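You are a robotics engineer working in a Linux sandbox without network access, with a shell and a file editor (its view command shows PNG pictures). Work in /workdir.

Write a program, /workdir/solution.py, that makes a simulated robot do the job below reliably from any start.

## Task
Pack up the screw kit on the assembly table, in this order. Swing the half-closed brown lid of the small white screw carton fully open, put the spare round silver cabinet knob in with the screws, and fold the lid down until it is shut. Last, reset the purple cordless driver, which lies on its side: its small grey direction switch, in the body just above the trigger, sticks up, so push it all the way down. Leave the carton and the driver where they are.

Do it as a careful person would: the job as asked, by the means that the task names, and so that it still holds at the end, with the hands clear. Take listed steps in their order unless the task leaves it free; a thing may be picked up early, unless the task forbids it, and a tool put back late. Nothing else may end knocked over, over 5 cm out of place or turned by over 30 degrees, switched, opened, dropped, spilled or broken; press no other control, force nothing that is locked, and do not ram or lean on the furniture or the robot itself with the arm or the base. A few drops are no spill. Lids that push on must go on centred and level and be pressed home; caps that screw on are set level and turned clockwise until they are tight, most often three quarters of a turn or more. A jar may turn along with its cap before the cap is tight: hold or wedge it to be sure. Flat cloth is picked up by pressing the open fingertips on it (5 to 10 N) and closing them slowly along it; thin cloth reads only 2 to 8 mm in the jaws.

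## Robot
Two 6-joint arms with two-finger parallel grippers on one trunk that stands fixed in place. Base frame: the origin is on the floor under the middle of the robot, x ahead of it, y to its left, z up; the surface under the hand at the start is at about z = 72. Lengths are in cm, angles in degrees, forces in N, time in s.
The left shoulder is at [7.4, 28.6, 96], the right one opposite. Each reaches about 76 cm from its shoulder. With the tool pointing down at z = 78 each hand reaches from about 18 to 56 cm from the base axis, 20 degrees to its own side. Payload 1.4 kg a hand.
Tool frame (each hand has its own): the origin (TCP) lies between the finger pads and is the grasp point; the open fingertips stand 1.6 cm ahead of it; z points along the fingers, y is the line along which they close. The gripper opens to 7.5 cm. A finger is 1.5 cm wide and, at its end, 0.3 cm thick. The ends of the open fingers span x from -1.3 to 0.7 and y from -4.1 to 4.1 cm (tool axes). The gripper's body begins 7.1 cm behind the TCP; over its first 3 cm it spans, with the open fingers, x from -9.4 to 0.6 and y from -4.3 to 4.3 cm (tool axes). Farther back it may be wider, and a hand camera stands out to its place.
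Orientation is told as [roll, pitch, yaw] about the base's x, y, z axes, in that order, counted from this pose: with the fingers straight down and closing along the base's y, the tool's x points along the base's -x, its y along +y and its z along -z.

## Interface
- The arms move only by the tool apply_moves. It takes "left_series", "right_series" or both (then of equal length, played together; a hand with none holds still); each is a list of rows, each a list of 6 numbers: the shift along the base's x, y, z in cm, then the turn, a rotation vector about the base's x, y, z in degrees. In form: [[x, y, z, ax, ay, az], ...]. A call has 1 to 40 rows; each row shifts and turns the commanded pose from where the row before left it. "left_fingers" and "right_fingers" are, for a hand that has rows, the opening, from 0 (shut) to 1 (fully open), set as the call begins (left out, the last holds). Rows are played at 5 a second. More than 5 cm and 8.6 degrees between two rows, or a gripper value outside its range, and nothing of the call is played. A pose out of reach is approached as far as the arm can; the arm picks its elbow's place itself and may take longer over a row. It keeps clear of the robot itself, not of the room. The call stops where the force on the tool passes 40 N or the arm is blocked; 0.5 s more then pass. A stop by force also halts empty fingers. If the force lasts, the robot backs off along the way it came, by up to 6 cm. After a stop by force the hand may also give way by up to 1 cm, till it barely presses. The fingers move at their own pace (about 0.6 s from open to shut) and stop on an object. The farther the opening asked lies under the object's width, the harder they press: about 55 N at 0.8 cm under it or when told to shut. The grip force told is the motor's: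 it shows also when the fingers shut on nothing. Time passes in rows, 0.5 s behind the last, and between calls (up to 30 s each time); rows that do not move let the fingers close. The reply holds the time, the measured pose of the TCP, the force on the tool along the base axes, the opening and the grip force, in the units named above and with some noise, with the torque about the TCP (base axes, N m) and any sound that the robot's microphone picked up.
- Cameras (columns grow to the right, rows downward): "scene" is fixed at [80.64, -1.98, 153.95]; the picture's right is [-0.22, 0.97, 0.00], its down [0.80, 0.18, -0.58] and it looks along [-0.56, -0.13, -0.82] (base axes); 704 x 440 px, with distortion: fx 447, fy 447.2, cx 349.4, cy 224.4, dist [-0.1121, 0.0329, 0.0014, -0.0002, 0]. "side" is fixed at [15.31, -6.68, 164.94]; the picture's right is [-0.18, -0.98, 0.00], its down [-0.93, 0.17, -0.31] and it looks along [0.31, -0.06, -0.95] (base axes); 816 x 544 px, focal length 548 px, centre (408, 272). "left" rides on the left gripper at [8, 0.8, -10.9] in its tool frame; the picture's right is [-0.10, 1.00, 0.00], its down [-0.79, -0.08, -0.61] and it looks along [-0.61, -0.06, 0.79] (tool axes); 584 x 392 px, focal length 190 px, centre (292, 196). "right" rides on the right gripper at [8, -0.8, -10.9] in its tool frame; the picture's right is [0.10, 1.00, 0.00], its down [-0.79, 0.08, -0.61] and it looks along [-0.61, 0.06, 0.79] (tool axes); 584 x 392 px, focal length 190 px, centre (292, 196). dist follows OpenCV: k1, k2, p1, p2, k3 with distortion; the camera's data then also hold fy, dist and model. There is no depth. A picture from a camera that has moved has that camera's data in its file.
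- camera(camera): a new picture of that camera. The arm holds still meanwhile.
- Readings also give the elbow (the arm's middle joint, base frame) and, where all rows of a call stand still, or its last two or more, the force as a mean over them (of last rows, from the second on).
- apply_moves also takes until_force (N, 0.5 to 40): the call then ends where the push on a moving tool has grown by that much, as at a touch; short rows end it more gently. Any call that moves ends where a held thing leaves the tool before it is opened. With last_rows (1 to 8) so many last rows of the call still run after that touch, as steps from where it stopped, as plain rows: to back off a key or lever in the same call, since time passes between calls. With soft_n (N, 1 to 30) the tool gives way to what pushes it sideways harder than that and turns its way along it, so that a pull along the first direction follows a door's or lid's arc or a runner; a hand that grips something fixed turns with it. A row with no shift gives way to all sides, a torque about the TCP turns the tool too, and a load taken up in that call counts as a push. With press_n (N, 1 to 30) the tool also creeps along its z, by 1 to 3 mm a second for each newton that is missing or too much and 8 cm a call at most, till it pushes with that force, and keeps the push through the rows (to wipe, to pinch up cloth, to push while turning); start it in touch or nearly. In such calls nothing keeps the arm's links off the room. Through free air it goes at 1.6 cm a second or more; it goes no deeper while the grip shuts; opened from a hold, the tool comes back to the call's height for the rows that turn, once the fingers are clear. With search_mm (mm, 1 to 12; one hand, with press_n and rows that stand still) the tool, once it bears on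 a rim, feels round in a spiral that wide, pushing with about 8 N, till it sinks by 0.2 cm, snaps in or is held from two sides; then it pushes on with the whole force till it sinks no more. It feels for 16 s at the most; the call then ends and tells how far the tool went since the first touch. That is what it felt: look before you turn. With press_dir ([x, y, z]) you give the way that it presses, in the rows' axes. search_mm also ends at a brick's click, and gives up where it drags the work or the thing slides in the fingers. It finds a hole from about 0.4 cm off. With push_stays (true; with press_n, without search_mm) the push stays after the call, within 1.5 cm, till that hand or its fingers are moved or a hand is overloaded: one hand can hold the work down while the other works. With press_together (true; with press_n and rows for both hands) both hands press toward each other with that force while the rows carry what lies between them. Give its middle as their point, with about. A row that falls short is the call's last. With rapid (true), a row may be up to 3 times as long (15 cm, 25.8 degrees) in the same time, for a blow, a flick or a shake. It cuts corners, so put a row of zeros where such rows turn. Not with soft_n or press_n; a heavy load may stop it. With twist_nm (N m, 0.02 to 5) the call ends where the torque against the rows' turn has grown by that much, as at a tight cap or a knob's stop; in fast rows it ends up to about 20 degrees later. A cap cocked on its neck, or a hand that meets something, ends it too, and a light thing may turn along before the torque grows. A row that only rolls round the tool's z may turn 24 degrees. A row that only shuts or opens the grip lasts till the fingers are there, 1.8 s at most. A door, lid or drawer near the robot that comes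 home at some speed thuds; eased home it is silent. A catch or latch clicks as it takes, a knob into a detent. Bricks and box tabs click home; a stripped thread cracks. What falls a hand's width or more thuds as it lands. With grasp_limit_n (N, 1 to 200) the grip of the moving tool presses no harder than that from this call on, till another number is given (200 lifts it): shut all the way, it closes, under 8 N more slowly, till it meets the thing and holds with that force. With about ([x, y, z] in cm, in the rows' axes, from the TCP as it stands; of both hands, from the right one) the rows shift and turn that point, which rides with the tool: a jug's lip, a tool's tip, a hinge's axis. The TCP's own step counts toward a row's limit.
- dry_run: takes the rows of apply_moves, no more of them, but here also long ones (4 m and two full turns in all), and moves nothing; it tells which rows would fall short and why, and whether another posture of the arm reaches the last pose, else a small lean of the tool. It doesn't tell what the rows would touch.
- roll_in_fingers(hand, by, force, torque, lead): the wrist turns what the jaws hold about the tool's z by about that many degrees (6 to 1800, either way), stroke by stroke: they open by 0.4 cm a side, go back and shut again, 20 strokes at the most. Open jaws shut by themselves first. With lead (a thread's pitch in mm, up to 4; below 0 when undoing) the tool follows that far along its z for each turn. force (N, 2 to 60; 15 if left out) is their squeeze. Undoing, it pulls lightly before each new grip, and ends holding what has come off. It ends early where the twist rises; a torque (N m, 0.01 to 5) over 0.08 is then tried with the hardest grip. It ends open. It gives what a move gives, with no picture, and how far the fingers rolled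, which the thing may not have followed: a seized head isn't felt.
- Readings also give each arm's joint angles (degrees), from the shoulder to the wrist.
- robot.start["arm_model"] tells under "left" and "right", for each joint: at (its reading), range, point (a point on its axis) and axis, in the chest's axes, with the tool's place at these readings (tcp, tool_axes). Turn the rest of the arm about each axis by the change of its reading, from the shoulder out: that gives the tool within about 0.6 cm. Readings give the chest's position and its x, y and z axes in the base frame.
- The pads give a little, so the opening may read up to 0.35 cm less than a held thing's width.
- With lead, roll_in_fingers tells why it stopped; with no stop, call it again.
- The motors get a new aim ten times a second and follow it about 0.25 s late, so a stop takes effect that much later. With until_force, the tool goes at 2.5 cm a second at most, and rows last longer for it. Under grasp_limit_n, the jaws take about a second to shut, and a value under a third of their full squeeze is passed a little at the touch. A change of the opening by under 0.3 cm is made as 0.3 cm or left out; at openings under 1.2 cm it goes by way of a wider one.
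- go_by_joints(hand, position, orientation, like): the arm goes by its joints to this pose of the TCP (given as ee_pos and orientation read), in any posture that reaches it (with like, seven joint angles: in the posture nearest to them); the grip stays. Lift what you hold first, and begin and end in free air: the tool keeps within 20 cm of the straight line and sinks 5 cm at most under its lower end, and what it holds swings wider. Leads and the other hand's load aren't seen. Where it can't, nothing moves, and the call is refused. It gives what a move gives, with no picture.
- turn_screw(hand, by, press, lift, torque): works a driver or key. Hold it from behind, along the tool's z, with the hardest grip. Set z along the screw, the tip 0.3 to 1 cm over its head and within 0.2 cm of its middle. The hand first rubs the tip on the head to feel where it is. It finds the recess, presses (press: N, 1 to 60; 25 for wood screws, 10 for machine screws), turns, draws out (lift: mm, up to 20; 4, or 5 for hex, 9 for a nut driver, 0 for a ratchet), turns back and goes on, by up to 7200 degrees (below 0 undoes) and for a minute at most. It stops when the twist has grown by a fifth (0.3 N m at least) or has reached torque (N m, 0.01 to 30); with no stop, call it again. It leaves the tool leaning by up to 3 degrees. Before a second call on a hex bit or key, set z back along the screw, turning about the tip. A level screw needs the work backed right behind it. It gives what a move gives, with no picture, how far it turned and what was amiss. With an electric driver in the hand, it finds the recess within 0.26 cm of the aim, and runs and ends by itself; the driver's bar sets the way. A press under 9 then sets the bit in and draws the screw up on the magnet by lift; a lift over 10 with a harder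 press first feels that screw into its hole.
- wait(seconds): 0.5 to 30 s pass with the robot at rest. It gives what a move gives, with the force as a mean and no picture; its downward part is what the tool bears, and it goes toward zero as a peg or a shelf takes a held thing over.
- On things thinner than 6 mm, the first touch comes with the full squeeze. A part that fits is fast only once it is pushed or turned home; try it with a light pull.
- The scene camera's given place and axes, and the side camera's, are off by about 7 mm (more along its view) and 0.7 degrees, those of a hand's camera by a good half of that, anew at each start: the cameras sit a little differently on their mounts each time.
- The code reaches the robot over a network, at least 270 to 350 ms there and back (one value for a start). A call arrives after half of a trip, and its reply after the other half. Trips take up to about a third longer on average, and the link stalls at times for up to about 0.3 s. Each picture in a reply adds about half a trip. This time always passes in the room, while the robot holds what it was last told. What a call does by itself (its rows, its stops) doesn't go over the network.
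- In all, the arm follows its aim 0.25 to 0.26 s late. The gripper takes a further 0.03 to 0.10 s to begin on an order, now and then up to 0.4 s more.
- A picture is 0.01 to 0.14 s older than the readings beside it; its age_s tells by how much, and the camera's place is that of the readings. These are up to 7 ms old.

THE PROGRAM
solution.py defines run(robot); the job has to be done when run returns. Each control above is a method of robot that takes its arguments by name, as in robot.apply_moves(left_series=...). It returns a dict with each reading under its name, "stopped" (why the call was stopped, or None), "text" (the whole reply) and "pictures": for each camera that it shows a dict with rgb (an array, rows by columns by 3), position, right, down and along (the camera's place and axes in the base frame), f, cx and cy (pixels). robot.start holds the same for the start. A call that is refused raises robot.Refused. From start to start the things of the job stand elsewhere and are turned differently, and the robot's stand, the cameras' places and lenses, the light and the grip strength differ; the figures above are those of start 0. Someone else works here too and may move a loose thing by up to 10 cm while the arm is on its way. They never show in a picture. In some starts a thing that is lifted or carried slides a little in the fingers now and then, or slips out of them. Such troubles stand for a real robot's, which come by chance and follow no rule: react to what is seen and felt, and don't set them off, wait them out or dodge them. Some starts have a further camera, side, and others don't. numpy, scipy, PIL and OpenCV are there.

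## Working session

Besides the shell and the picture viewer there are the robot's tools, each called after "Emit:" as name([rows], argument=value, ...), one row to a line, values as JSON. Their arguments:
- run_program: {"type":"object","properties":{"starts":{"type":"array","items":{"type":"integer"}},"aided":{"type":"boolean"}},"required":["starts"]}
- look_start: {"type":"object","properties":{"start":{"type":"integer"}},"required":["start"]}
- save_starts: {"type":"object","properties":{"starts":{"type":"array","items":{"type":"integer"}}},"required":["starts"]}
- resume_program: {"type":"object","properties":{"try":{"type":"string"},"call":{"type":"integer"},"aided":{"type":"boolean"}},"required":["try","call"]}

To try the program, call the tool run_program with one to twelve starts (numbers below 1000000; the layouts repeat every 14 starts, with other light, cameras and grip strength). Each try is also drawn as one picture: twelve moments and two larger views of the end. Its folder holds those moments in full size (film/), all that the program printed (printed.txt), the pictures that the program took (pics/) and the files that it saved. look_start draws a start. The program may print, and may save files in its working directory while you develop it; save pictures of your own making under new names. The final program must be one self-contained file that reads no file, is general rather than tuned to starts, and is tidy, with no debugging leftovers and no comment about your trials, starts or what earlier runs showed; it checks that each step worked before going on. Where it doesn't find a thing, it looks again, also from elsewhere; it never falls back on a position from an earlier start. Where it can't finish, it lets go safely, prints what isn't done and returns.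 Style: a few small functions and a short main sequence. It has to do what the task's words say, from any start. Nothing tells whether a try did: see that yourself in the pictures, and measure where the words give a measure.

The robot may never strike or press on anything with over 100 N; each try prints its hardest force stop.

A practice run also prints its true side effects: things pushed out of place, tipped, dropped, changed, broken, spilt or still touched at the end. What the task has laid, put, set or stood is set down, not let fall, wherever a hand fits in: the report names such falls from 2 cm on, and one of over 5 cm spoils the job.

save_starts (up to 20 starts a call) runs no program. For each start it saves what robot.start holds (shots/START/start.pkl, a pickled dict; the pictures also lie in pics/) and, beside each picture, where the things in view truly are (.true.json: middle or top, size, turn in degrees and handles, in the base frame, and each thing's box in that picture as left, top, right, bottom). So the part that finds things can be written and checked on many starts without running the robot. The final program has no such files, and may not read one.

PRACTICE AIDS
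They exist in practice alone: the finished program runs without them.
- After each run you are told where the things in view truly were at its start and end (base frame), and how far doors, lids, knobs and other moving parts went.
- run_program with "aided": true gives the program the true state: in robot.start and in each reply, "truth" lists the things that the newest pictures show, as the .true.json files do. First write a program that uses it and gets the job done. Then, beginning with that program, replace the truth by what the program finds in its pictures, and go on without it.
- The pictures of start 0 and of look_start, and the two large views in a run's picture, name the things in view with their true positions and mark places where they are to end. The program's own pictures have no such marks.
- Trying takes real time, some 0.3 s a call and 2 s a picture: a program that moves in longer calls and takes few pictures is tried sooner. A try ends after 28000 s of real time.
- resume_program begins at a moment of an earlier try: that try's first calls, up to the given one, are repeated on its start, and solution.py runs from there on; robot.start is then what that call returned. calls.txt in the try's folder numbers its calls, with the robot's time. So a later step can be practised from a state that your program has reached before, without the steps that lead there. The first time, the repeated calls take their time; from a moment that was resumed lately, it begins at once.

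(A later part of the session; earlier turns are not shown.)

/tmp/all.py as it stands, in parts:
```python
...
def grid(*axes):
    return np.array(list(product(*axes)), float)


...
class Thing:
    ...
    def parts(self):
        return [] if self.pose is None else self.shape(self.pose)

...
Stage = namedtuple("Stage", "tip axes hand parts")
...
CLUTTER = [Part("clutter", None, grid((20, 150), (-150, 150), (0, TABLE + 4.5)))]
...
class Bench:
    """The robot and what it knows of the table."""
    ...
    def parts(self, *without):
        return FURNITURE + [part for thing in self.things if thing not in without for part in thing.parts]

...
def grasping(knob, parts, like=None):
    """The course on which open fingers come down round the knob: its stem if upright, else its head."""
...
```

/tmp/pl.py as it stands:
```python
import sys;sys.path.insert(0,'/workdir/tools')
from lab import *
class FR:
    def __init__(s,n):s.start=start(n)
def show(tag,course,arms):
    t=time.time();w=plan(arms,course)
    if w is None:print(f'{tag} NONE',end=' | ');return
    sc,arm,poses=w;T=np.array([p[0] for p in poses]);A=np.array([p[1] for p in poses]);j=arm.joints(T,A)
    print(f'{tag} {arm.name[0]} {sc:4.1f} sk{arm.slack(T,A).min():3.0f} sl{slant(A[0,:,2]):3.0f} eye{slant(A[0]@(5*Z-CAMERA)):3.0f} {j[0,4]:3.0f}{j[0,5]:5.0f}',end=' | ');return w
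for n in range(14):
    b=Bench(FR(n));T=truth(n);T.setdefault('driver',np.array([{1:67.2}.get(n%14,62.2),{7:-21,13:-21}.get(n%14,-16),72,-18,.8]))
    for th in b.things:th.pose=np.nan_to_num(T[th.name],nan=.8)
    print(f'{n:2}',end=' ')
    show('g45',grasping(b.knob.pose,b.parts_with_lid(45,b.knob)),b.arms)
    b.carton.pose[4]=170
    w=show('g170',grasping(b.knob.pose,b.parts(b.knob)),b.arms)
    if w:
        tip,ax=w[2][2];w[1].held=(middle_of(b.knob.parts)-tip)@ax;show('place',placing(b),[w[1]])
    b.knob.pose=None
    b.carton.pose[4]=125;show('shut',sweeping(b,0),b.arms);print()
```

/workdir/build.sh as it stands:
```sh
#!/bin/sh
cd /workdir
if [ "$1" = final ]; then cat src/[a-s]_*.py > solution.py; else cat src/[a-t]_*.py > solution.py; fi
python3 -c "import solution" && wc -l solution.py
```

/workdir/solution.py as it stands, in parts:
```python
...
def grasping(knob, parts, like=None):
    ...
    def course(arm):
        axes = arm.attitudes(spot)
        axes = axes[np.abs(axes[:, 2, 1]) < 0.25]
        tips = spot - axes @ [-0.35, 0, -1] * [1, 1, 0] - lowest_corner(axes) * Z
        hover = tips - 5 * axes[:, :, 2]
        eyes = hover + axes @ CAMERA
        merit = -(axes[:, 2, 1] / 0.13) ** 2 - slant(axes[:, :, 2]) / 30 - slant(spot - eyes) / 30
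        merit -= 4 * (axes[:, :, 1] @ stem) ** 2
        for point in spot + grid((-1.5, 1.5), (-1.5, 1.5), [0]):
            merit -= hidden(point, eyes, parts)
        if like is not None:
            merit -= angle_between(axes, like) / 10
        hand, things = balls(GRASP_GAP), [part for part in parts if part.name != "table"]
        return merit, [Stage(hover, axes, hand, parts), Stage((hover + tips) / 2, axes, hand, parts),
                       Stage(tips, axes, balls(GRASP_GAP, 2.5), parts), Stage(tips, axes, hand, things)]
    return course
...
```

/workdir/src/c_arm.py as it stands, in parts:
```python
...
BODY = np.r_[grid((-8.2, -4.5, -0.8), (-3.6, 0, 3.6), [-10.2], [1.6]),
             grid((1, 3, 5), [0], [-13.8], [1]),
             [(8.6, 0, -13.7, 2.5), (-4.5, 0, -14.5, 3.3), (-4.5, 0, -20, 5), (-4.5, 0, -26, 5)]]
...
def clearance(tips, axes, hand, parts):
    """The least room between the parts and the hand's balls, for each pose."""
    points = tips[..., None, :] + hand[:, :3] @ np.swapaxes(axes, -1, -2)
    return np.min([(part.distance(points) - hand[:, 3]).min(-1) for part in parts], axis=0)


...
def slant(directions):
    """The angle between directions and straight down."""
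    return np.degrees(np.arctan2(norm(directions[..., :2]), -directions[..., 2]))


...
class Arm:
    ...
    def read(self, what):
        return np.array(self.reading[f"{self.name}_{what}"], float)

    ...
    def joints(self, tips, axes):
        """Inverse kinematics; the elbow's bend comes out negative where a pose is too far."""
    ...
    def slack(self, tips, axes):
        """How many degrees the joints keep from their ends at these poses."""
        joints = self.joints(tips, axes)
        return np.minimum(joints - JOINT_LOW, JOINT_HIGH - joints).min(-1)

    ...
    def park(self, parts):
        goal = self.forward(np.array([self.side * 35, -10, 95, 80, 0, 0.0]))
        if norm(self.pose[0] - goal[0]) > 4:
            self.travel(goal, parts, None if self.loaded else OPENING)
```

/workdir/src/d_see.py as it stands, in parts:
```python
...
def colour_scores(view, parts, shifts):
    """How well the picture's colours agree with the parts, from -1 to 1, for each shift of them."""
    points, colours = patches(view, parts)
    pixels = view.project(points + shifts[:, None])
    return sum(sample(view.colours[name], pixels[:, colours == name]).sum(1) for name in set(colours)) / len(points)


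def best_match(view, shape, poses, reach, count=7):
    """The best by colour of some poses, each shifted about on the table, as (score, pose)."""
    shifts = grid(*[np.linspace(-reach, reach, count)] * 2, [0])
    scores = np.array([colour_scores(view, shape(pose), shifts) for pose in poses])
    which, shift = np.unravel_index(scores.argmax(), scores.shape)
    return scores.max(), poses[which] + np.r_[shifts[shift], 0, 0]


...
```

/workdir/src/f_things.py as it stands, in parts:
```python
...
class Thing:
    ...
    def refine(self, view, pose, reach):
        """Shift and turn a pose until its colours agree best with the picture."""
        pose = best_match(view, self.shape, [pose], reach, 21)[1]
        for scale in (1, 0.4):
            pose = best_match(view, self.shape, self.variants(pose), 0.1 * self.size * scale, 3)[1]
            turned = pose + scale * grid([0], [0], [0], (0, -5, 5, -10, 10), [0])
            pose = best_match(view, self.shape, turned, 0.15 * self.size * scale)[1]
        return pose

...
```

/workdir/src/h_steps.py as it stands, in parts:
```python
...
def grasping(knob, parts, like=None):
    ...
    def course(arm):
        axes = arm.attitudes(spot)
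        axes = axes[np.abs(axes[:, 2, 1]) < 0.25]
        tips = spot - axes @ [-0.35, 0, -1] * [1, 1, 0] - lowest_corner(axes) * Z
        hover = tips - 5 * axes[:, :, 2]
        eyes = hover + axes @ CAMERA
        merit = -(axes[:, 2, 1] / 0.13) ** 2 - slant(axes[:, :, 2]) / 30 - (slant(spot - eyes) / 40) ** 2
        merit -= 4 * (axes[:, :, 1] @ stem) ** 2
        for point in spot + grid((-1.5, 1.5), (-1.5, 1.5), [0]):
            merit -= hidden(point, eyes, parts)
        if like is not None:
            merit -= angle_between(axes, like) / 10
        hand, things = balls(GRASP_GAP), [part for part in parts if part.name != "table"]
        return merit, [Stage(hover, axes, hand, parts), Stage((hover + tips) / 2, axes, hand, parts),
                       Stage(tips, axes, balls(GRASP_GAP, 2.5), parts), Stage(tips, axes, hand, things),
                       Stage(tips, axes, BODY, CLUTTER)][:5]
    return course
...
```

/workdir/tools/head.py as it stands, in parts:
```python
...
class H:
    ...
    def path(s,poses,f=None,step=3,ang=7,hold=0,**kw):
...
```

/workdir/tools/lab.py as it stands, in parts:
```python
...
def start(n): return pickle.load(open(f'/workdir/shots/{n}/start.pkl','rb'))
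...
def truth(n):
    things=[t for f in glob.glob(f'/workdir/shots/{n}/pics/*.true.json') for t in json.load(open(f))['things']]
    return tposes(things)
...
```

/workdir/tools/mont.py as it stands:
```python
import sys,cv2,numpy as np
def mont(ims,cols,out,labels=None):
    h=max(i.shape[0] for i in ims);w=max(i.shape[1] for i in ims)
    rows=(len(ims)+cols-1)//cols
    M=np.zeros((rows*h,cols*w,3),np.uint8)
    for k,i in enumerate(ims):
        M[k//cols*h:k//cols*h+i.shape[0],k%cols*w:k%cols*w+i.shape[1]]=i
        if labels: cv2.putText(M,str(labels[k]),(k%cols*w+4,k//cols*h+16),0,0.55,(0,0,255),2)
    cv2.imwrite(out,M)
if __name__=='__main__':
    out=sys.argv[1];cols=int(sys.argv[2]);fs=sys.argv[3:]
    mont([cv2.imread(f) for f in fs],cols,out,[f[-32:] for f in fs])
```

```bash
cd /workdir && grep -n "pick_knob" -A6 runs/012_start1/printed.txt | head -20; cat > /tmp/g9.py <<'E'
import sys;sys.path.insert(0,'/workdir/tools')
from lab import *
class FR:
    def __init__(s,n):s.start=start(n)
for n in (9,1):
    b=Bench(FR(n));T=truth(n);T.setdefault('driver',np.array([{1:67.2}.get(n%14,62.2),{7:-21,13:-21}.get(n%14,-16),72,-18,.8]))
    for th in b.things:th.pose=np.nan_to_num(T[th.name],nan=.8)
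    print(T)
    for arm in b.arms:
        merit,stages=grasping(b.knob.pose,b.parts(b.knob))(arm)
        A=np.array([s.axes for s in stages]);P=np.array([s.tip for s in stages])
        sl=arm.slack(P,A).min(0);ok=np.where(sl>1.5)[0];ok=ok[np.argsort(-merit[ok])][:6]
        print(arm.name,arm.base,len(ok))
        for i in ok:
            print('  ',merit[i].round(1),sl[i].round(),arm.joints(P[2,i],A[2,i]).round(),'slant',slant(A[2,i,:,2]).round(),np.array([clearance(s.tip[i],s.axes[i],s.hand,s.parts) for s in stages]))
E
python3 /tmp/g9.py
```

```text
8:pick_knob 34.9
9-  #4 right knob [69.6 -0.7 72.1  4.1  0. ] c0.64 e0.89 err [0.4 0.2 0.1 4.1 0. ]
10-  #5 right carton [ 51.7   4.2  71.9 260.  169.6] c0.77 e0.96 err [-0.1  0.4 -0.1 -1.  -0.4]
11-set_down 54.6
12-knob_packed 71.6
13-  #6 right carton [ 51.8   3.6  72.3 260.1 169.3] c0.70 e0.99 err [ 0.  -0.2  0.3 -0.9 -0.7]
14-   contents 1.4142135623730951
{'carton': array([ 55.9,   2.1,  72. , 275. ,  39.8]), 'knob': array([66.5,  9.6, 72. ,  0. ,  0. ]), 'driver': array([ 62.2, -16. ,  72. , -18. ,   0.8])}
left [ 6.   29.99  0.  ] 6
   -3.3 5.0 [-19.  80.  17.  48.   0.   0.] slant 35.0 [ 0.29 -0.56 -1.09 -1.09  1.15]
   -3.5 3.0 [-16.  81.  15.  49. -11. -12.] slant 36.0 [ 1.18  0.25 -0.66 -0.66  0.85]
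   -3.5 3.0 [-21.  81.  15.  49.  11.  12.] slant 36.0 [-0.28 -1.02 -0.42 -0.42  0.85]
   -3.6 7.0 [-17.  79.  19.  47. -11. -21.] slant 36.0 [ 0.98  0.36 -0.26 -0.26  0.86]
   -3.6 7.0 [-20.  79.  19.  47.  11.  21.] slant 36.0 [ 0.07 -0.74 -0.86 -0.86  0.86]
   -3.8 24.0 [-19.  72.  36.  32.  -0.   0.] slant 40.0 [ 0.14 -0.73 -0.99 -0.99 -0.14]
right [  6.   -30.01   0.  ] 6
   -9.0 7.0 [ 38.  89.  19.   7. -24. -22.] slant 67.0 [-1.23 -1.77 -2.76 -1.05 -7.26]
   -10.5 16.0 [ 38.  87.  28.  -4. -24. -22.] slant 71.0 [-2.36 -3.17 -3.97 -2.09 -8.47]
   -11.0 15.0 [33. 85. 27.  3.  0. -0.] slant 65.0 [-3.13 -3.26 -3.38 -3.38 -6.96]
   -11.3 2.0 [28. 91. 14. 10. 25. 12.] slant 67.0 [-1.62 -3.11 -2.92 -2.92 -7.4 ]
   -11.3 2.0 [ 38.  91.  14.  10. -25. -12.] slant 67.0 [-1.12 -2.3  -2.9  -2.1  -7.4 ]
   -11.4 11.0 [ 36.  87.  23.   5. -13.  -1.] slant 65.0 [-1.34 -2.   -2.54 -2.46 -7.04]
{'carton': array([ 51.8,   3.7,  72. , 260. ,  39.8]), 'knob': array([69.2, -0.9, 72. ,  0. ,  0. ]), 'driver': array([ 67.2, -16. ,  72. , -18. ,   0.8])}
left [ 6.02 30.01  0.  ] 6
   -6.5 2.0 [-22.  88.  14.  24. -24. -23.] slant 57.0 [-0.43  0.47 -0.3   1.32 -4.8 ]
   -6.6 14.0 [-21.  84.  26.  11. -24. -13.] slant 62.0 [-0.87 -0.44 -1.62  0.52 -6.12]
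   -6.8 9.0 [-24.  84.  21.  20. -12. -11.] slant 56.0 [-1.56 -0.27 -1.24 -1.24 -4.35]
   -7.3 23.0 [-21.  82.  35.  -0. -25. -12.] slant 67.0 [-1.57 -1.9  -2.9   0.12 -7.4 ]
   -7.6 21.0 [-24.  80.  33.   7. -12. -11.] slant 61.0 [-0.82 -0.36 -1.27 -1.27 -5.69]
   -7.6 17.0 [-22.  82.  29.  10. -24. -22.] slant 62.0 [-1.2  -0.36 -1.53  0.46 -6.03]
right [  6.02 -29.99   0.  ] 6
   -5.6 18.0 [25. 80. 30. 15. -0. -0.] slant 55.0 [-0.01  0.84  0.31  1.5  -4.19]
   -5.8 17.0 [ 27.  80.  29.  16. -12. -11.] slant 56.0 [ 0.21 -0.19 -0.47 -0.47 -4.35]
   -5.8 17.0 [22. 80. 29. 16. 12. 11.] slant 56.0 [ 0.89  1.19  0.15  1.81 -4.35]
   -6.1 8.0 [20. 85. 20. 21. 24. 13.] slant 57.0 [ 1.51  1.01 -0.34  1.29 -4.84]
   -6.3 15.0 [ 28.  81.  27.  17. -12.  -2.] slant 56.0 [-0.13 -0.71 -0.59 -0.59 -4.31]
   -6.3 15.0 [22. 81. 27. 17. 12.  2.] slant 56.0 [ 1.27  1.26  0.19  1.06 -4.31]
```

```bash
cd /workdir && sed -i 's/axes = axes\[np.abs(axes\[:, 2, 1\]) < 0.25\]/axes = axes[np.abs(axes[:, 2, 1]) < 0.65]/' src/h_steps.py && python3 - <<'E'
s=open('/tmp/g9.py').read()
s=s.replace("ok=np.where(sl>1.5)[0];ok=ok[np.argsort(-merit[ok])][:6]","room=np.min([clearance(s.tip,s.axes,s.hand,s.parts) for s in stages],0);ok=np.where((sl>3)&(room>0.3))[0];ok=ok[np.argsort(np.abs(A[2,ok,2,1]))][:7]")
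s=s.replace("'slant',","'bank',np.degrees(np.arcsin(A[2,i,2,1])).round(),'dip',np.degrees(np.arcsin(-A[2,i,2,0])).round(),'slant',")
open('/tmp/g9.py','w').write(s)
E
python3 /tmp/g9.py
```

```text
{'carton': array([ 55.9,   2.1,  72. , 275. ,  39.8]), 'knob': array([66.5,  9.6, 72. ,  0. ,  0. ]), 'driver': array([ 62.2, -16. ,  72. , -18. ,   0.8])}
left [ 6.   29.99  0.  ] 7
   -6.0 4.0 [-12.  79.  24.  53. -13. 114.] bank -17.0 dip -20.0 slant 27.0 [1.68 1.23 1.2  1.2  0.84]
   -8.1 4.0 [-12.  83.  16.  58. -13. 104.] bank -20.0 dip -17.0 slant 27.0 [2.04 1.68 1.31 1.31 1.06]
   -14.0 8.0 [-13.  80.  20.  53. -33. -85.] bank 25.0 dip 31.0 slant 41.0 [2.83 1.65 0.33 0.33 0.71]
   -14.9 22.0 [-14.  74.  34.  33. -13.  26.] bank -26.0 dip 29.0 slant 41.0 [1.11 0.62 0.94 0.94 0.95]
   -14.4 17.0 [-11.  77.  29.  45. -14.  94.] bank -28.0 dip -14.0 slant 31.0 [2.67 1.79 1.6  1.84 0.66]
   -16.5 5.0 [-13.  82.  17.  47. -13.  35.] bank -29.0 dip 20.0 slant 36.0 [1.59 1.67 1.23 1.23 2.43]
   -18.3 15.0 [-13.  77.  27.  49. -33. -95.] bank 30.0 dip 26.0 slant 41.0 [3.56 2.11 0.61 0.61 1.35]
right [  6.   -30.01   0.  ] 0
{'carton': array([ 51.8,   3.7,  72. , 260. ,  39.8]), 'knob': array([69.2, -0.9, 72. ,  0. ,  0. ]), 'driver': array([ 67.2, -16. ,  72. , -18. ,   0.8])}
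left [ 6.02 30.01  0.  ] 0
right [  6.02 -29.99   0.  ] 0
```

```bash
cd /workdir && python3 - <<'E'
import sys;sys.path.insert(0,'/workdir/tools')
from lab import *
for n in range(20):
    s=start(n);print(n,{k:np.round(p['position']) for k,p in s['pictures'].items() if k in('scene','side')},s['left_ee_pos'],s['right_ee_pos'])
E
```

```text
0 {'scene': array([ 81.,  -2., 154.]), 'side': array([ 15.,  -7., 165.])} [26.92, 4.7, 100.58] [31.65, -23.42, 100.49]
1 {'scene': array([ 92., -33., 143.]), 'side': array([ 51.,  16., 166.])} [30.95, 12.71, 100.57] [29.73, -14.89, 100.53]
2 {'scene': array([ 90.,   4., 151.]), 'side': array([ 53., -17., 204.])} [29.73, 14.91, 100.55] [28.99, -16.27, 103.11]
3 {'scene': array([ 31., -61., 139.]), 'side': array([ 66.,  -7., 165.])} [26.39, 6.46, 100.58] [28.82, -16.38, 100.57]
4 {'scene': array([ 53., -61., 140.]), 'side': array([ 39.,  -9., 171.])} [25.49, 9.38, 100.53] [29.11, -16.09, 100.45]
5 {'scene': array([ 98., -27., 134.]), 'side': array([ 42.,  -3., 165.])} [26.93, 4.87, 100.57] [34.03, -24.87, 100.52]
6 {'scene': array([ 99.,  38., 152.]), 'side': array([ 11.,   7., 174.])} [24.96, 47.7, 100.33] [26.37, -7.2, 100.57]
7 {'scene': array([ 49.,  38., 152.]), 'side': array([ 72.,  -2., 199.])} [26.91, 3.71, 100.57] [32.85, -21.74, 100.56]
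8 {'scene': array([102., -24., 131.]), 'side': array([ 11.,  -7., 168.])} [25.89, 8.9, 100.49] [32.06, -22.88, 100.5]
9 {'scene': array([103.,   6., 140.]), 'side': array([ 37.,  -9., 165.])} [26.03, 8.72, 100.63] [25.64, -9.16, 100.53]
10 {'scene': array([114., -14., 175.]), 'side': array([ 43.,  -4., 173.])} [26.59, 6.51, 100.54] [32.23, -22.53, 100.49]
11 {'scene': array([  9., -91., 155.]), 'side': array([ 32.,  -2., 169.])} [27.31, 2.71, 100.61] [27.78, -18.47, 103.38]
12 {'scene': array([ 29.,  61., 141.]), 'side': array([ 23., -11., 170.])} [24.09, 12.92, 103.35] [30.77, -12.78, 100.55]
13 {'scene': array([100., -24., 137.]), 'side': array([ 23., -13., 173.])} [31.03, 12.27, 100.57] [30.48, -14.51, 100.87]
14 {'scene': array([132., -23., 148.]), 'side': array([ 62.,  19., 195.])} [27.09, 1.68, 100.68] [28.87, -26.73, 100.48]
15 {'scene': array([108., -11., 137.]), 'side': array([ 54.,  -5., 167.])} [29.22, 15.95, 100.57] [30.39, -13.47, 100.55]
16 {'scene': array([104.,  20., 131.]), 'side': array([ 56.,   5., 169.])} [25.88, 8.93, 100.49] [30.39, -13.94, 100.51]
17 {'scene': array([ 39., -44., 156.]), 'side': array([ 64., -14., 201.])} [26.21, 7.83, 100.52] [26.97, -19.56, 103.33]
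18 {'scene': array([ 86., -36., 143.]), 'side': array([ 59., -40., 197.])} [29.71, 14.95, 100.54] [30.12, -14.04, 100.43]
19 {'scene': array([ 97., -21., 137.]), 'side': array([ 16., -14., 161.])} [26.84, 5.28, 100.57] [31.21, -24.0, 103.18]
```

```bash
cd /workdir && python3 - <<'E'
p='src/h_steps.py';s=open(p).read()
s=s.replace('axes = axes[np.abs(axes[:, 2, 1]) < 0.65]','axes = axes[np.abs(axes[:, 2, 1]) < 0.4]')
s=s.replace("merit = -(axes[:, 2, 1] / 0.13) ** 2","merit = -(axes[:, 2, 1] / 0.16) ** 2")
s=s.replace('''        merit -= 4 * (axes[:, :, 1] @ stem) ** 2
''','''        merit += np.minimum(clearance(tips, axes, BODY, CLUTTER), 0) - 4 * (axes[:, :, 1] @ stem) ** 2
''')
s=s.replace('''Stage(tips, axes, hand, things),
                       Stage(tips, axes, BODY, CLUTTER)][:5]''','''Stage(tips, axes, hand, things)]''')
open(p,'w').write(s)
p='src/c_arm.py';s=open(p).read()
s=s.replace("self.side * 35, -10","self.side * 80, -10")
open(p,'w').write(s)
p='src/d_see.py';s=open(p).read()
s=s.replace('''def best_match(view, shape, poses, reach, count=7):
    """The best by colour of some poses, each shifted about on the table, as (score, pose)."""
    shifts = grid(*[np.linspace(-reach, reach, count)] * 2, [0])
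    scores = np.array([colour_scores(view, shape(pose), shifts) for pose in poses])
''','''def best_match(view, shape, poses, reach, count=7, lifts=(0,)):
    """The best by colour of some poses, each shifted about on the table, as (score, pose)."""
    shifts = grid(*[np.linspace(-reach, reach, count)] * 2, lifts)
    scores = np.array([colour_scores(view, shape(pose), shifts) for pose in poses]) - 0.06 * np.abs(shifts[:, 2])
''')
open(p,'w').write(s)
p='src/f_things.py';s=open(p).read()
s=s.replace("pose = best_match(view, self.shape, [pose], reach, 21)[1]","pose = best_match(view, self.shape, [pose], reach, 21, (-1.2, -0.6, 0, 0.6, 1.2))[1]")
open(p,'w').write(s)
E
python3 /tmp/pl.py; ./build.sh
```

```text
 0 g45 r -0.8 sk  9 sl 22 eye  3 -22  107 | g170 r -0.8 sk  9 sl 22 eye  3 -22  107 | place r -1.5 sk 33 sl  0 eye 25  -0  -28 | shut r -0.0 sk 28 sl 22 eye 35  22   18 | 
 1 g45 r -11.7 sk  2 sl 51 eye 75  12   22 | g170 r -11.6 sk  2 sl 51 eye 75  12   22 | place r -2.2 sk 15 sl 25 eye 48  -0   30 | shut l -0.1 sk 11 sl 11 eye 14 -11   83 | 
 2 g45 l -0.8 sk  9 sl 22 eye  3  22 -107 | g170 l -0.8 sk  9 sl 22 eye  3  22 -107 | place l -1.6 sk 24 sl  0 eye 25  -0   48 | shut r -0.0 sk 22 sl 22 eye 35  22   11 | 
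 3 g45 l -0.8 sk  9 sl 22 eye  3  22 -107 | g170 l -0.8 sk  9 sl 22 eye  3  22 -107 | place l -3.4 sk 14 sl 25 eye 49  -0   20 | shut l -0.0 sk 13 sl 18 eye 15 -15   85 | 
 4 g45 l -0.4 sk 23 sl  0 eye 25  -0    0 | g170 l -2.8 sk 12 sl 30 eye  7 -27   71 | place l -1.2 sk 18 sl 10 eye 34  10  100 | shut l -0.0 sk  8 sl 21 eye 10 -20   46 | 
 5 g45 l -1.0 sk  8 sl 25 eye  3 -23  107 | g170 l -1.8 sk 13 sl 25 eye  8 -23   97 | place l -3.3 sk 15 sl 25 eye 49  -0   20 | shut l -0.0 sk 13 sl 18 eye 15 -15   85 | 
 6 g45 r -3.8 sk  6 sl 36 eye 61 -11  -22 | g170 r -4.0 sk 23 sl 40 eye 65   0    0 | place r -2.3 sk  7 sl 25 eye 47 -21  -92 | shut r -0.1 sk 13 sl 14 eye 13  13  -84 | 
 7 g45 r -2.4 sk 12 sl 11 eye 15  11  -81 | g170 r -1.5 sk 16 sl 14 eye 39 -10  -51 | place r -1.1 sk 25 sl  0 eye 25  -0  -47 | shut r -0.0 sk 41 sl 18 eye 24  16  -48 | 
 8 g45 r -1.7 sk  8 sl 28 eye  8 -24  108 | g170 r -1.7 sk  8 sl 28 eye  8 -24  108 | place r -1.5 sk 18 sl 10 eye 34 -10 -100 | shut l -0.0 sk 41 sl 18 eye 27 -15   47 | 
 9 g45 l -5.3 sk  4 sl 27 eye 17 -13  113 | g170 NONE | shut l -0.1 sk 13 sl 18 eye 15 -15   85 | 
10 g45 l -0.8 sk  9 sl 22 eye  3  22 -107 | g170 l -0.8 sk  9 sl 22 eye  3  22 -107 | place l -1.1 sk  8 sl 10 eye 34  -0   29 | shut l -0.0 sk 30 sl 18 eye 24  15  -56 | 
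11 g45 l -0.4 sk 30 sl  0 eye 25  -0  -75 | g170 l -0.4 sk 30 sl  0 eye 25  -0  -75 | place l -1.8 sk 19 sl 27 eye 48  10   60 | shut r -2.1 sk  7 sl 15 eye 26   2  -91 | 
12 g45 l -0.8 sk  9 sl 22 eye  3 -22  107 | g170 l -0.8 sk  9 sl 22 eye  3 -22  107 | place l -1.2 sk 36 sl  5 eye 30   0    0 | shut r -0.1 sk 11 sl 11 eye 14  11  -72 | 
13 g45 l -1.0 sk  8 sl 25 eye  3 -23  107 | g170 l -1.0 sk  8 sl 25 eye  3 -23  107 | place l -1.2 sk 18 sl 10 eye 34  10  100 | shut l -0.0 sk 10 sl 21 eye 30 -20  -11 | 
1371 solution.py
```

```bash
cd /workdir && ls && cat build.sh && wc -l src/*.py && cat src/a_geom.py src/b_model.py src/c_arm.py
```

```text
build.sh
pics
runs
shots
solution.py
src
start0
tools
view
#!/bin/sh
cd /workdir
if [ "$1" = final ]; then cat src/[a-s]_*.py > solution.py; else cat src/[a-t]_*.py > solution.py; fi
python3 -c "import solution" && wc -l solution.py
   49 src/a_geom.py
  123 src/b_model.py
  219 src/c_arm.py
  168 src/d_see.py
   45 src/e_eyes.py
  141 src/f_things.py
  144 src/g_bench.py
  369 src/h_steps.py
  113 src/t_dbg.py
 1371 total
"""Pack up the screw kit: open the carton, put the knob in, shut the lid, reset the driver's switch.

Lengths are in cm and angles in degrees. Things are modelled as convex parts, which serve both to
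find them in the pictures and to keep the hands clear of them.
"""
import copy
from collections import namedtuple
from itertools import product

import cv2
import numpy as np
from scipy import ndimage
from scipy.optimize import least_squares
from scipy.spatial import ConvexHull
from scipy.spatial.transform import Rotation

TABLE = 72.0
X, Y, Z = np.eye(3)
DOWN = np.diag([-1.0, 1.0, -1.0])


class Trouble(Exception):
    """A step cannot go on as planned."""


def turn(vector):
    """Rotation matrices of rotation vectors."""
    vector = np.asarray(vector, float)
    matrices = Rotation.from_rotvec(vector.reshape(-1, 3), degrees=True).as_matrix()
    return matrices.reshape(vector.shape + (3,))


def about(axis, angle):
    return turn(np.asarray(angle, float)[..., None] * axis)


def polar(angle):
    """The sine and the cosine of an angle."""
    return np.sin(np.radians(angle)), np.cos(np.radians(angle))


def norm(vectors):
    return np.linalg.norm(vectors, axis=-1)


def grid(*axes):
    return np.array(list(product(*axes)), float)


# ---------------------------------------------------------------- shapes

class Part:
    """A convex solid of one colour."""

    def __init__(self, name, colour, corners):
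        self.name, self.colour, self.corners = name, colour, np.asarray(corners, float)
        self.planes = np.unique(ConvexHull(self.corners).equations.round(4), axis=0)

    def placed(self, rotation, shift):
        part = copy.copy(self)
        normals = self.planes[:, :3] @ rotation.T
        part.corners = self.corners @ rotation.T + shift
        part.planes = np.c_[normals, self.planes[:, 3] - normals @ shift]
        return part

    def distance(self, points):
        return (points @ self.planes[:, :3].T + self.planes[:, 3]).max(-1)

    def entry(self, eye, rays):
        """At what multiple of each ray from the eye the solid begins; infinity for a miss."""
        slope = rays @ self.planes[:, :3].T + 1e-12
        crossing = -(self.planes[:, :3] @ eye + self.planes[:, 3]) / slope
        enter = np.where(slope < 0, crossing, 0).max(-1)
        leave = np.where(slope > 0, crossing, np.inf).min(-1)
        return np.where(enter < leave, enter, np.inf)


def lathe(axis, centre, *profile):
    """Corners of a round solid from its (place along the axis, radius) pairs."""
    ring = about(axis, np.arange(0, 360, 18)) @ np.roll(axis, 1)
    return np.concatenate([centre + at * axis + radius * ring for at, radius in profile])


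def block(xs, ys, zs, bevel):
    """Corners of a box with bevelled edges."""
    x, y, z = np.add([xs, ys, zs], [bevel, -bevel])
    return np.r_[grid(xs, y, z), grid(x, ys, z), grid(x, y, zs)]


def section(y, left, right, half, bevel=0.27):
    """Corners of a bevelled cross-section at some y."""
    return np.r_[grid((left, right), [y], (bevel - half, half - bevel)),
                 grid((left + bevel, right - bevel), [y], (-half, half))]


def moved(parts, rotation, shift):
    return [part.placed(rotation, np.asarray(shift, float)) for part in parts]


HINGE = np.array([-4.98, 0.0, 7.66])
LID_OPEN = 170.0
FLAP_RADIUS = 10.1
BOX = [Part("wall", "white", grid((4.82, 5), (-6, 6), (0, 7.5))),
       Part("wall", "white", grid((-5, -4.82), (-6, 6), (0, 7.5))),
       Part("wall", "white", grid((-5, 5), (5.82, 6), (0, 7.5))),
       Part("wall", "white", grid((-5, 5), (-6, -5.82), (0, 7.5))),
       Part("floor", "dark", grid((-4.82, 4.82), (-5.82, 5.82), (0, 0.1)))]
LID = [Part("lid", "brown", grid((0, 10.04), (-6, 6), (-0.02, 0.02))),
       Part("flap", "white", grid((10.01, 10.13), (-5.5, 5.5), (-1.96, 0)))]
KNOB = [Part("head", "steel", lathe(Z, 0, (0, 1.0), (0.15, 1.48), (0.35, 1.6), (0.85, 1.4), (1.5, 0.57))),
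        Part("stem", "steel", lathe(Z, 0, (1.5, 0.57), (2.6, 0.57))),
        Part("flange", "steel", lathe(Z, 0, (2.6, 0.9), (2.7, 0.9)))]
# The driver's origin is the switch's middle; its x runs along the bit and its y toward the motor.
DRIVER = [Part("motor", "purple", lathe(X, 3.39 * Y, (-4.41, 2.26), (-3.05, 2.88), (6.44, 2.88), (7.65, 2.33))),
          Part("cap", "white", lathe(X, 3.39 * Y, (-5.56, 2.24), (-4.41, 2.24))),
          Part("collar", "purple", lathe(X, 3.39 * Y, (8.02, 2.4), (9.92, 1.95))),
          Part("chuck", "dark", lathe(X, 3.39 * Y, (9.92, 1.19), (12.9, 0.8))),
          Part("neck", "white", np.r_[section(1.6, -2.64, 1.61, 1.55), section(-2.52, -1.94, 1.68, 1.45)]),
          Part("handle", "white", np.r_[section(-2.52, -1.94, 1.68, 1.45), section(-9.4, -2.86, 0.86, 1.4)]),
          Part("trigger", "steel", block((1.44, 3.57), (-2.69, -0.31), (-0.82, 0.82), 0.2)),
          Part("foot", "purple", block((-3.94, 6.05), (-11.24, -9.4), (-3, 3), 0.4)),
          Part("rail", "purple", grid((-3.66, 5.59), (-12.02, -11.24), (-3, 3))),
          Part("battery", "white", block((-4.32, 6.68), (-16.47, -12.02), (-3.6, 3.6), 0.5))]
SWITCH_FLUSH = np.array([0, 0.07, 4.72])
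SWITCH_TRAVEL = 0.8
FURNITURE = [Part("table", None, grid((0, 150), (-150, 150), (0, TABLE))),
             Part("chest", None, grid((-10, 16), (-45, 45), (0, 88)))]


def stand(parts, pose):
    """The parts of a thing at pose = (x, y, z, yaw, state); z is the table's height under it."""
    return moved(parts, about(Z, pose[3]), pose[:3])


def on_thing(pose, points):
    """Base coordinates of points given in a thing's own frame."""
    return np.asarray(points, float) @ about(Z, pose[3]).T + pose[:3]


def carton_parts(pose):
    """The carton's x runs from the hinge to the front, and its state is the lid's angle."""
    return stand(BOX + moved(LID, about(Y, -pose[4]), HINGE), pose)


def knob_parts(pose):
    """The knob's state is how far its stem leans from upright toward its x."""
    parts = moved(moved(KNOB, np.eye(3), -Z), about(Y, pose[4]), 0 * Z)
    return stand(moved(parts, np.eye(3), -Z * min(part.corners[:, 2].min() for part in parts)), pose)


def driver_parts(pose):
    """The driver's state is how far its switch sticks up."""
    switch = Part("switch", "steel", lathe(Z, 0, (1.5, 0.44), (1.62 + pose[4], 0.44)))
    return stand(moved(DRIVER + [switch], about(X, -2.4), 3.1 * Z), pose)


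def on_arc(carton, radius, angle, along=0.0):
    """Points at some distance and angle from the carton's hinge."""
    sin, cos = polar(angle)
    return on_thing(carton, HINGE + np.stack(np.broadcast_arrays(radius * cos, along, radius * sin), -1))


def middle_of(parts):
    corners = np.concatenate([part.corners for part in parts])
    return (corners.min(0) + corners.max(0)) / 2


def hidden(point, eyes, parts):
    """From which of the eyes the parts hide a point."""
    return np.min([part.entry(point, eyes - point) for part in parts], axis=0) < 1


# ---------------------------------------------------------------- arms

SHOULDER_OUT, SHOULDER_UP, UPPER_ARM, FOREARM, WRIST_LINK = 2.0, 96.0, 26.39, 25.23, 7.41
WRIST_TO_TIP = np.array([4.42, 0.0, 18.22])
TCP_TO_TIP = 1.6
OPENING = 7.5
INWARD = 0.3
# Azimuth, shoulder, elbow bend, wrist pitch, wrist yaw and roll.
JOINT_LOW = np.array([-110, -60, 12, -74, -80, -118])
JOINT_HIGH = np.array([110, 118, 150, 101.7, 80, 118])

# Balls (x, y, z, radius) that fill the hand, from the tip of the shut fingers, in tool axes.
FINGER = np.array([(0.4, 0.1, -0.2, 0.2), (-0.5, 0.1, -0.2, 0.2), (0.3, 0.25, -1.5, 0.35),
                   (-1.6, 0.25, -1.5, 0.35), (0.2, 0.45, -3, 0.5), (-1.4, 0.45, -3, 0.5),
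                   (-3, 0.45, -3, 0.5), (0, 0.9, -4.8, 0.8), (-2.2, 0.9, -4.8, 0.8),
                   (-4.4, 0.9, -4.8, 0.8), (-0.3, 1.5, -6.5, 1.1), (-3.3, 1.5, -6.5, 1.1),
                   (-6, 1.5, -6.5, 1.1), (-8.8, 1.3, -7.4, 1.1), (-0.3, 2.3, -8.2, 1.1),
                   (-4.5, 2.3, -8.2, 1.1), (-8.8, 2.3, -8.2, 1.1)])
BODY = np.r_[grid((-8.2, -4.5, -0.8), (-3.6, 0, 3.6), [-10.2], [1.6]),
             grid((1, 3, 5), [0], [-13.8], [1]),
             [(8.6, 0, -13.7, 2.5), (-4.5, 0, -14.5, 3.3), (-4.5, 0, -20, 5), (-4.5, 0, -26, 5)]]


CAMERA = np.array([8.0, 0.0, -12.5])
LOAD = np.array([(0, 0, 0.2, 2.0)])


def balls(gap, behind=0.0):
    """The hand with its fingers at some gap, from some way behind the tip on."""
    finger = FINGER + [0, gap / 2, 0, 0]
    hand = np.r_[finger, finger * [1, -1, 1, 1], BODY]
    return hand[-hand[:, 2] >= behind]


def clearance(tips, axes, hand, parts):
    """The least room between the parts and the hand's balls, for each pose."""
    points = tips[..., None, :] + hand[:, :3] @ np.swapaxes(axes, -1, -2)
    return np.min([(part.distance(points) - hand[:, 3]).min(-1) for part in parts], axis=0)


def lowest_corner(axes):
    """From the tip of the shut fingers to where they first meet something level."""
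    corners = grid((-0.55, 0.55), (-0.15, 0.15), [0]) @ np.swapaxes(axes, -1, -2)
    weights = np.exp(-corners[..., 2:] / 0.15)
    return (corners * weights).sum(-2) / weights.sum(-2)


def angle_between(first, second):
    return np.degrees(np.arccos(np.clip(((first * second).sum((-1, -2)) - 1) / 2, -1, 1)))


def slant(directions):
    """The angle between directions and straight down."""
    return np.degrees(np.arctan2(norm(directions[..., :2]), -directions[..., 2]))


def wrist_axes(azimuth, tilt, yaw, roll):
    """Tool axes for a tool that leans outward by tilt, sideways by yaw, and is then rolled."""
    return about(Z, azimuth) @ about(Y, -tilt) @ about(X, yaw) @ about(Z, roll) @ DOWN


def steps(poses, shift, swing):
    """Cut the straight ways between (tip, axes) poses into short steps."""
    result = []
    for (tip0, axes0), (tip1, axes1) in zip(poses, poses[1:]):
        spin = Rotation.from_matrix(axes1 @ axes0.T).as_rotvec(degrees=True)
        count = int(max(norm(tip1 - tip0) / shift, norm(spin) / swing) + 0.999) or 1
        result += [(tip0 + (tip1 - tip0) * part, turn(spin * part) @ axes0)
                   for part in np.arange(1, count + 1) / count]
    return result


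class Arm:
    """One arm. Its poses are (tip, axes): the point between the fingertips, and the tool's axes."""

    def __init__(self, robot, name):
        self.robot, self.name, self.reading = robot, name, robot.start
        first_joint = robot.start["arm_model"][name]["point"][0]
        self.base = np.add(first_joint, robot.start["chest position"]) * [1, 1, 0]
        self.side = np.sign(self.base[1])
        self.held = None  # The middle of what the fingers hold, in tool axes from the tip.

    @property
    def loaded(self):
        return self.held is not None

    def read(self, what):
        return np.array(self.reading[f"{self.name}_{what}"], float)

    @property
    def pose(self):
        axes = Rotation.from_euler("xyz", self.read("orientation"), degrees=True).as_matrix() @ DOWN
        return self.read("ee_pos") + TCP_TO_TIP * axes[:, 2], axes

    @property
    def gap(self):
        return float(self.read("finger_gap"))

    def azimuth(self, point):
        return np.degrees(np.arctan2(point[..., 1] - self.base[1], point[..., 0] - self.base[0]))

    def joints(self, tips, axes):
        """Inverse kinematics; the elbow's bend comes out negative where a pose is too far."""
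        wrist = tips - axes @ WRIST_TO_TIP
        azimuth = self.azimuth(wrist)
        local = about(Z, -azimuth) @ axes @ DOWN
        tilt = np.degrees(np.arctan2(-local[..., 0, 2], local[..., 2, 2]))
        yaw = np.degrees(np.arcsin(np.clip(-local[..., 1, 2], -1, 1)))
        roll = np.degrees(np.arctan2(local[..., 1, 0], local[..., 1, 1]))
        sin, cos = polar(tilt)
        out = norm((wrist - self.base)[..., :2]) - SHOULDER_OUT - WRIST_LINK * sin
        up = wrist[..., 2] - SHOULDER_UP + WRIST_LINK * cos
        cosine = (out ** 2 + up ** 2 - UPPER_ARM ** 2 - FOREARM ** 2) / (2 * UPPER_ARM * FOREARM)
        bend = np.degrees(np.arccos(np.clip(cosine, -1, 1))) - 100 * np.maximum(cosine - 1, 0)
        sin, cos = polar(bend)
        shoulder = np.degrees(np.arctan2(out, up) - np.arctan2(FOREARM * sin, UPPER_ARM + FOREARM * cos))
        return np.stack([azimuth, shoulder, bend, 180 - tilt - shoulder - bend, yaw, roll], -1)

    def forward(self, joints):
        azimuth, shoulder, bend, pitch, yaw, roll = np.moveaxis(joints, -1, 0)
        sin, cos = polar(np.stack([shoulder, shoulder + bend, shoulder + bend + pitch], -1))
        links = [UPPER_ARM, FOREARM, WRIST_LINK]
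        out, up = SHOULDER_OUT + sin @ links, SHOULDER_UP + cos @ links
        wrist = self.base + out[..., None] * (about(Z, azimuth) @ X) + up[..., None] * Z
        axes = wrist_axes(azimuth, 180 - shoulder - bend - pitch, yaw, roll)
        return wrist + axes @ WRIST_TO_TIP, axes

    def slack(self, tips, axes):
        """How many degrees the joints keep from their ends at these poses."""
        joints = self.joints(tips, axes)
        return np.minimum(joints - JOINT_LOW, JOINT_HIGH - joints).min(-1)

    def attitudes(self, point):
        """A spread of tool axes with which this arm might work at a point."""
        tilt, yaw, roll = grid(range(-30, 71, 5), range(-60, 61, 10), range(-120, 121, 10)).T
        return wrist_axes(np.full_like(tilt, self.azimuth(point)), tilt, yaw, roll)

    def play(self, poses, gap=None, rest=0, **options):
        """Play a row for each pose, and some rows at rest. Tells whether nothing stopped the hand.

        The rows count from where the hand is read to be, which makes up for the arm's sag.
        """
        rows = []
        for (tip0, axes0), (tip1, axes1) in zip([self.pose] + poses, poses):
            shift = tip1 - tip0 - TCP_TO_TIP * (axes1 - axes0)[:, 2]
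            rows.append([*shift, *Rotation.from_matrix(axes1 @ axes0.T).as_rotvec(degrees=True)])
        rows = np.array(rows + [[0] * 6] * rest, float).tolist()
        if gap is not None:
            options[f"{self.name}_fingers"] = float(np.clip(gap / OPENING, 0, 1))
        for first in range(0, len(rows), 40):
            self.reading = self.robot.apply_moves(**{f"{self.name}_series": rows[first:first + 40]}, **options)
            if self.reading["stopped"]:
                return False
        return True

    def move(self, poses, step=1.5, **options):
        """Go straight from pose to pose."""
        return self.play(steps([self.pose] + list(poses), step, min(4 * step, 7)), **options)

    def settle(self, goal, tolerance=0.2, tries=4):
        """Close in on a pose in free air."""
        for _ in range(tries):
            if norm(goal[0] - self.pose[0]) > tolerance and not self.move([goal], 1, rest=1):
                raise Trouble(f"the {self.name} hand was stopped")
        if norm(goal[0] - self.pose[0]) > tolerance + 0.8:
            raise Trouble(f"the {self.name} hand does not get to its place")

    def withdraw(self, *shifts):
        """Draw back by some shifts in turn, however hard the hand was pressing."""
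        for shift in shifts:
            tip, axes = self.pose
            self.settle((tip + shift, axes), 1.0)

    def bear_down(self, goal, force):
        """Sink toward a pose in short steps that keep over it, and press there with some force."""
        tip, axes = goal
        for height in (3.5, 2.6, 2.0, 1.5, 1.1, 0.8):
            self.move([(tip + height * Z, axes)], 0.4, rest=1)
        # The soft joints turn a push straight down into one that also slides outward.
        inward = about(Z, self.azimuth(tip)) @ X * -INWARD
        self.play([], rest=20, press_n=force, press_dir=(inward - Z).tolist())

    def grip(self, gap, force=40):
        self.play([], gap=gap, rest=5, grasp_limit_n=force)

    def route(self, goal, hand, parts):
        """Poses that lead to the goal by the joints, lifted over the parts as far as needed."""
        first, last = self.joints(*self.pose), self.joints(*goal)
        part = np.linspace(0, 1, 81)[:, None]
        raised = np.minimum(1, 5 * np.minimum(part, 1 - part))
        best = (-np.inf, None)
        for lift, fold, wait in product((0, 6, 12, 20, 30, 45), (0, 25, -12), (0, 0.15)):
            across = np.clip((part - wait) / (1 - 2 * wait), 0, 1)
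            joints = first + (last - first) * across + raised * [0, -lift - fold / 2, fold, 0, 0, 0]
            tips, axes = self.forward(np.clip(joints, JOINT_LOW + 3 * raised, JOINT_HIGH - 3 * raised))
            room = clearance(tips, axes, hand, parts)
            wanted = np.min([room[end] + 0.3 * norm(tips - tips[end]) for end in (0, -1)], axis=0)
            score = min((room - np.minimum(wanted, 3)).min(), -0.2) - (lift + abs(fold) / 2 + 10 * wait) / 100
            if score > best[0]:
                best = score, list(zip(tips, axes))
        self.route_score = best[0]
        return best[1]

    def travel(self, goal, parts, gap=None):
        """Go through the air to the goal."""
        hand = np.r_[balls(max(self.gap, gap or 0)), LOAD[:self.loaded]]
        poses, kept = self.route(goal, hand, parts), [self.pose]
        for pose, after in zip(poses[1:], poses[2:]):
            if len(steps([kept[-1], after], 3, 7)) > 1:
                kept.append(pose)
        if not self.play(steps(kept + [goal], 3, 7), gap=gap) or norm(self.pose[0] - goal[0]) > 4:
            raise Trouble(f"the {self.name} hand was held up on its way")

    def park(self, parts):
        goal = self.forward(np.array([self.side * 80, -10, 95, 80, 0, 0.0]))
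        if norm(self.pose[0] - goal[0]) > 4:
            self.travel(goal, parts, None if self.loaded else OPENING)
```

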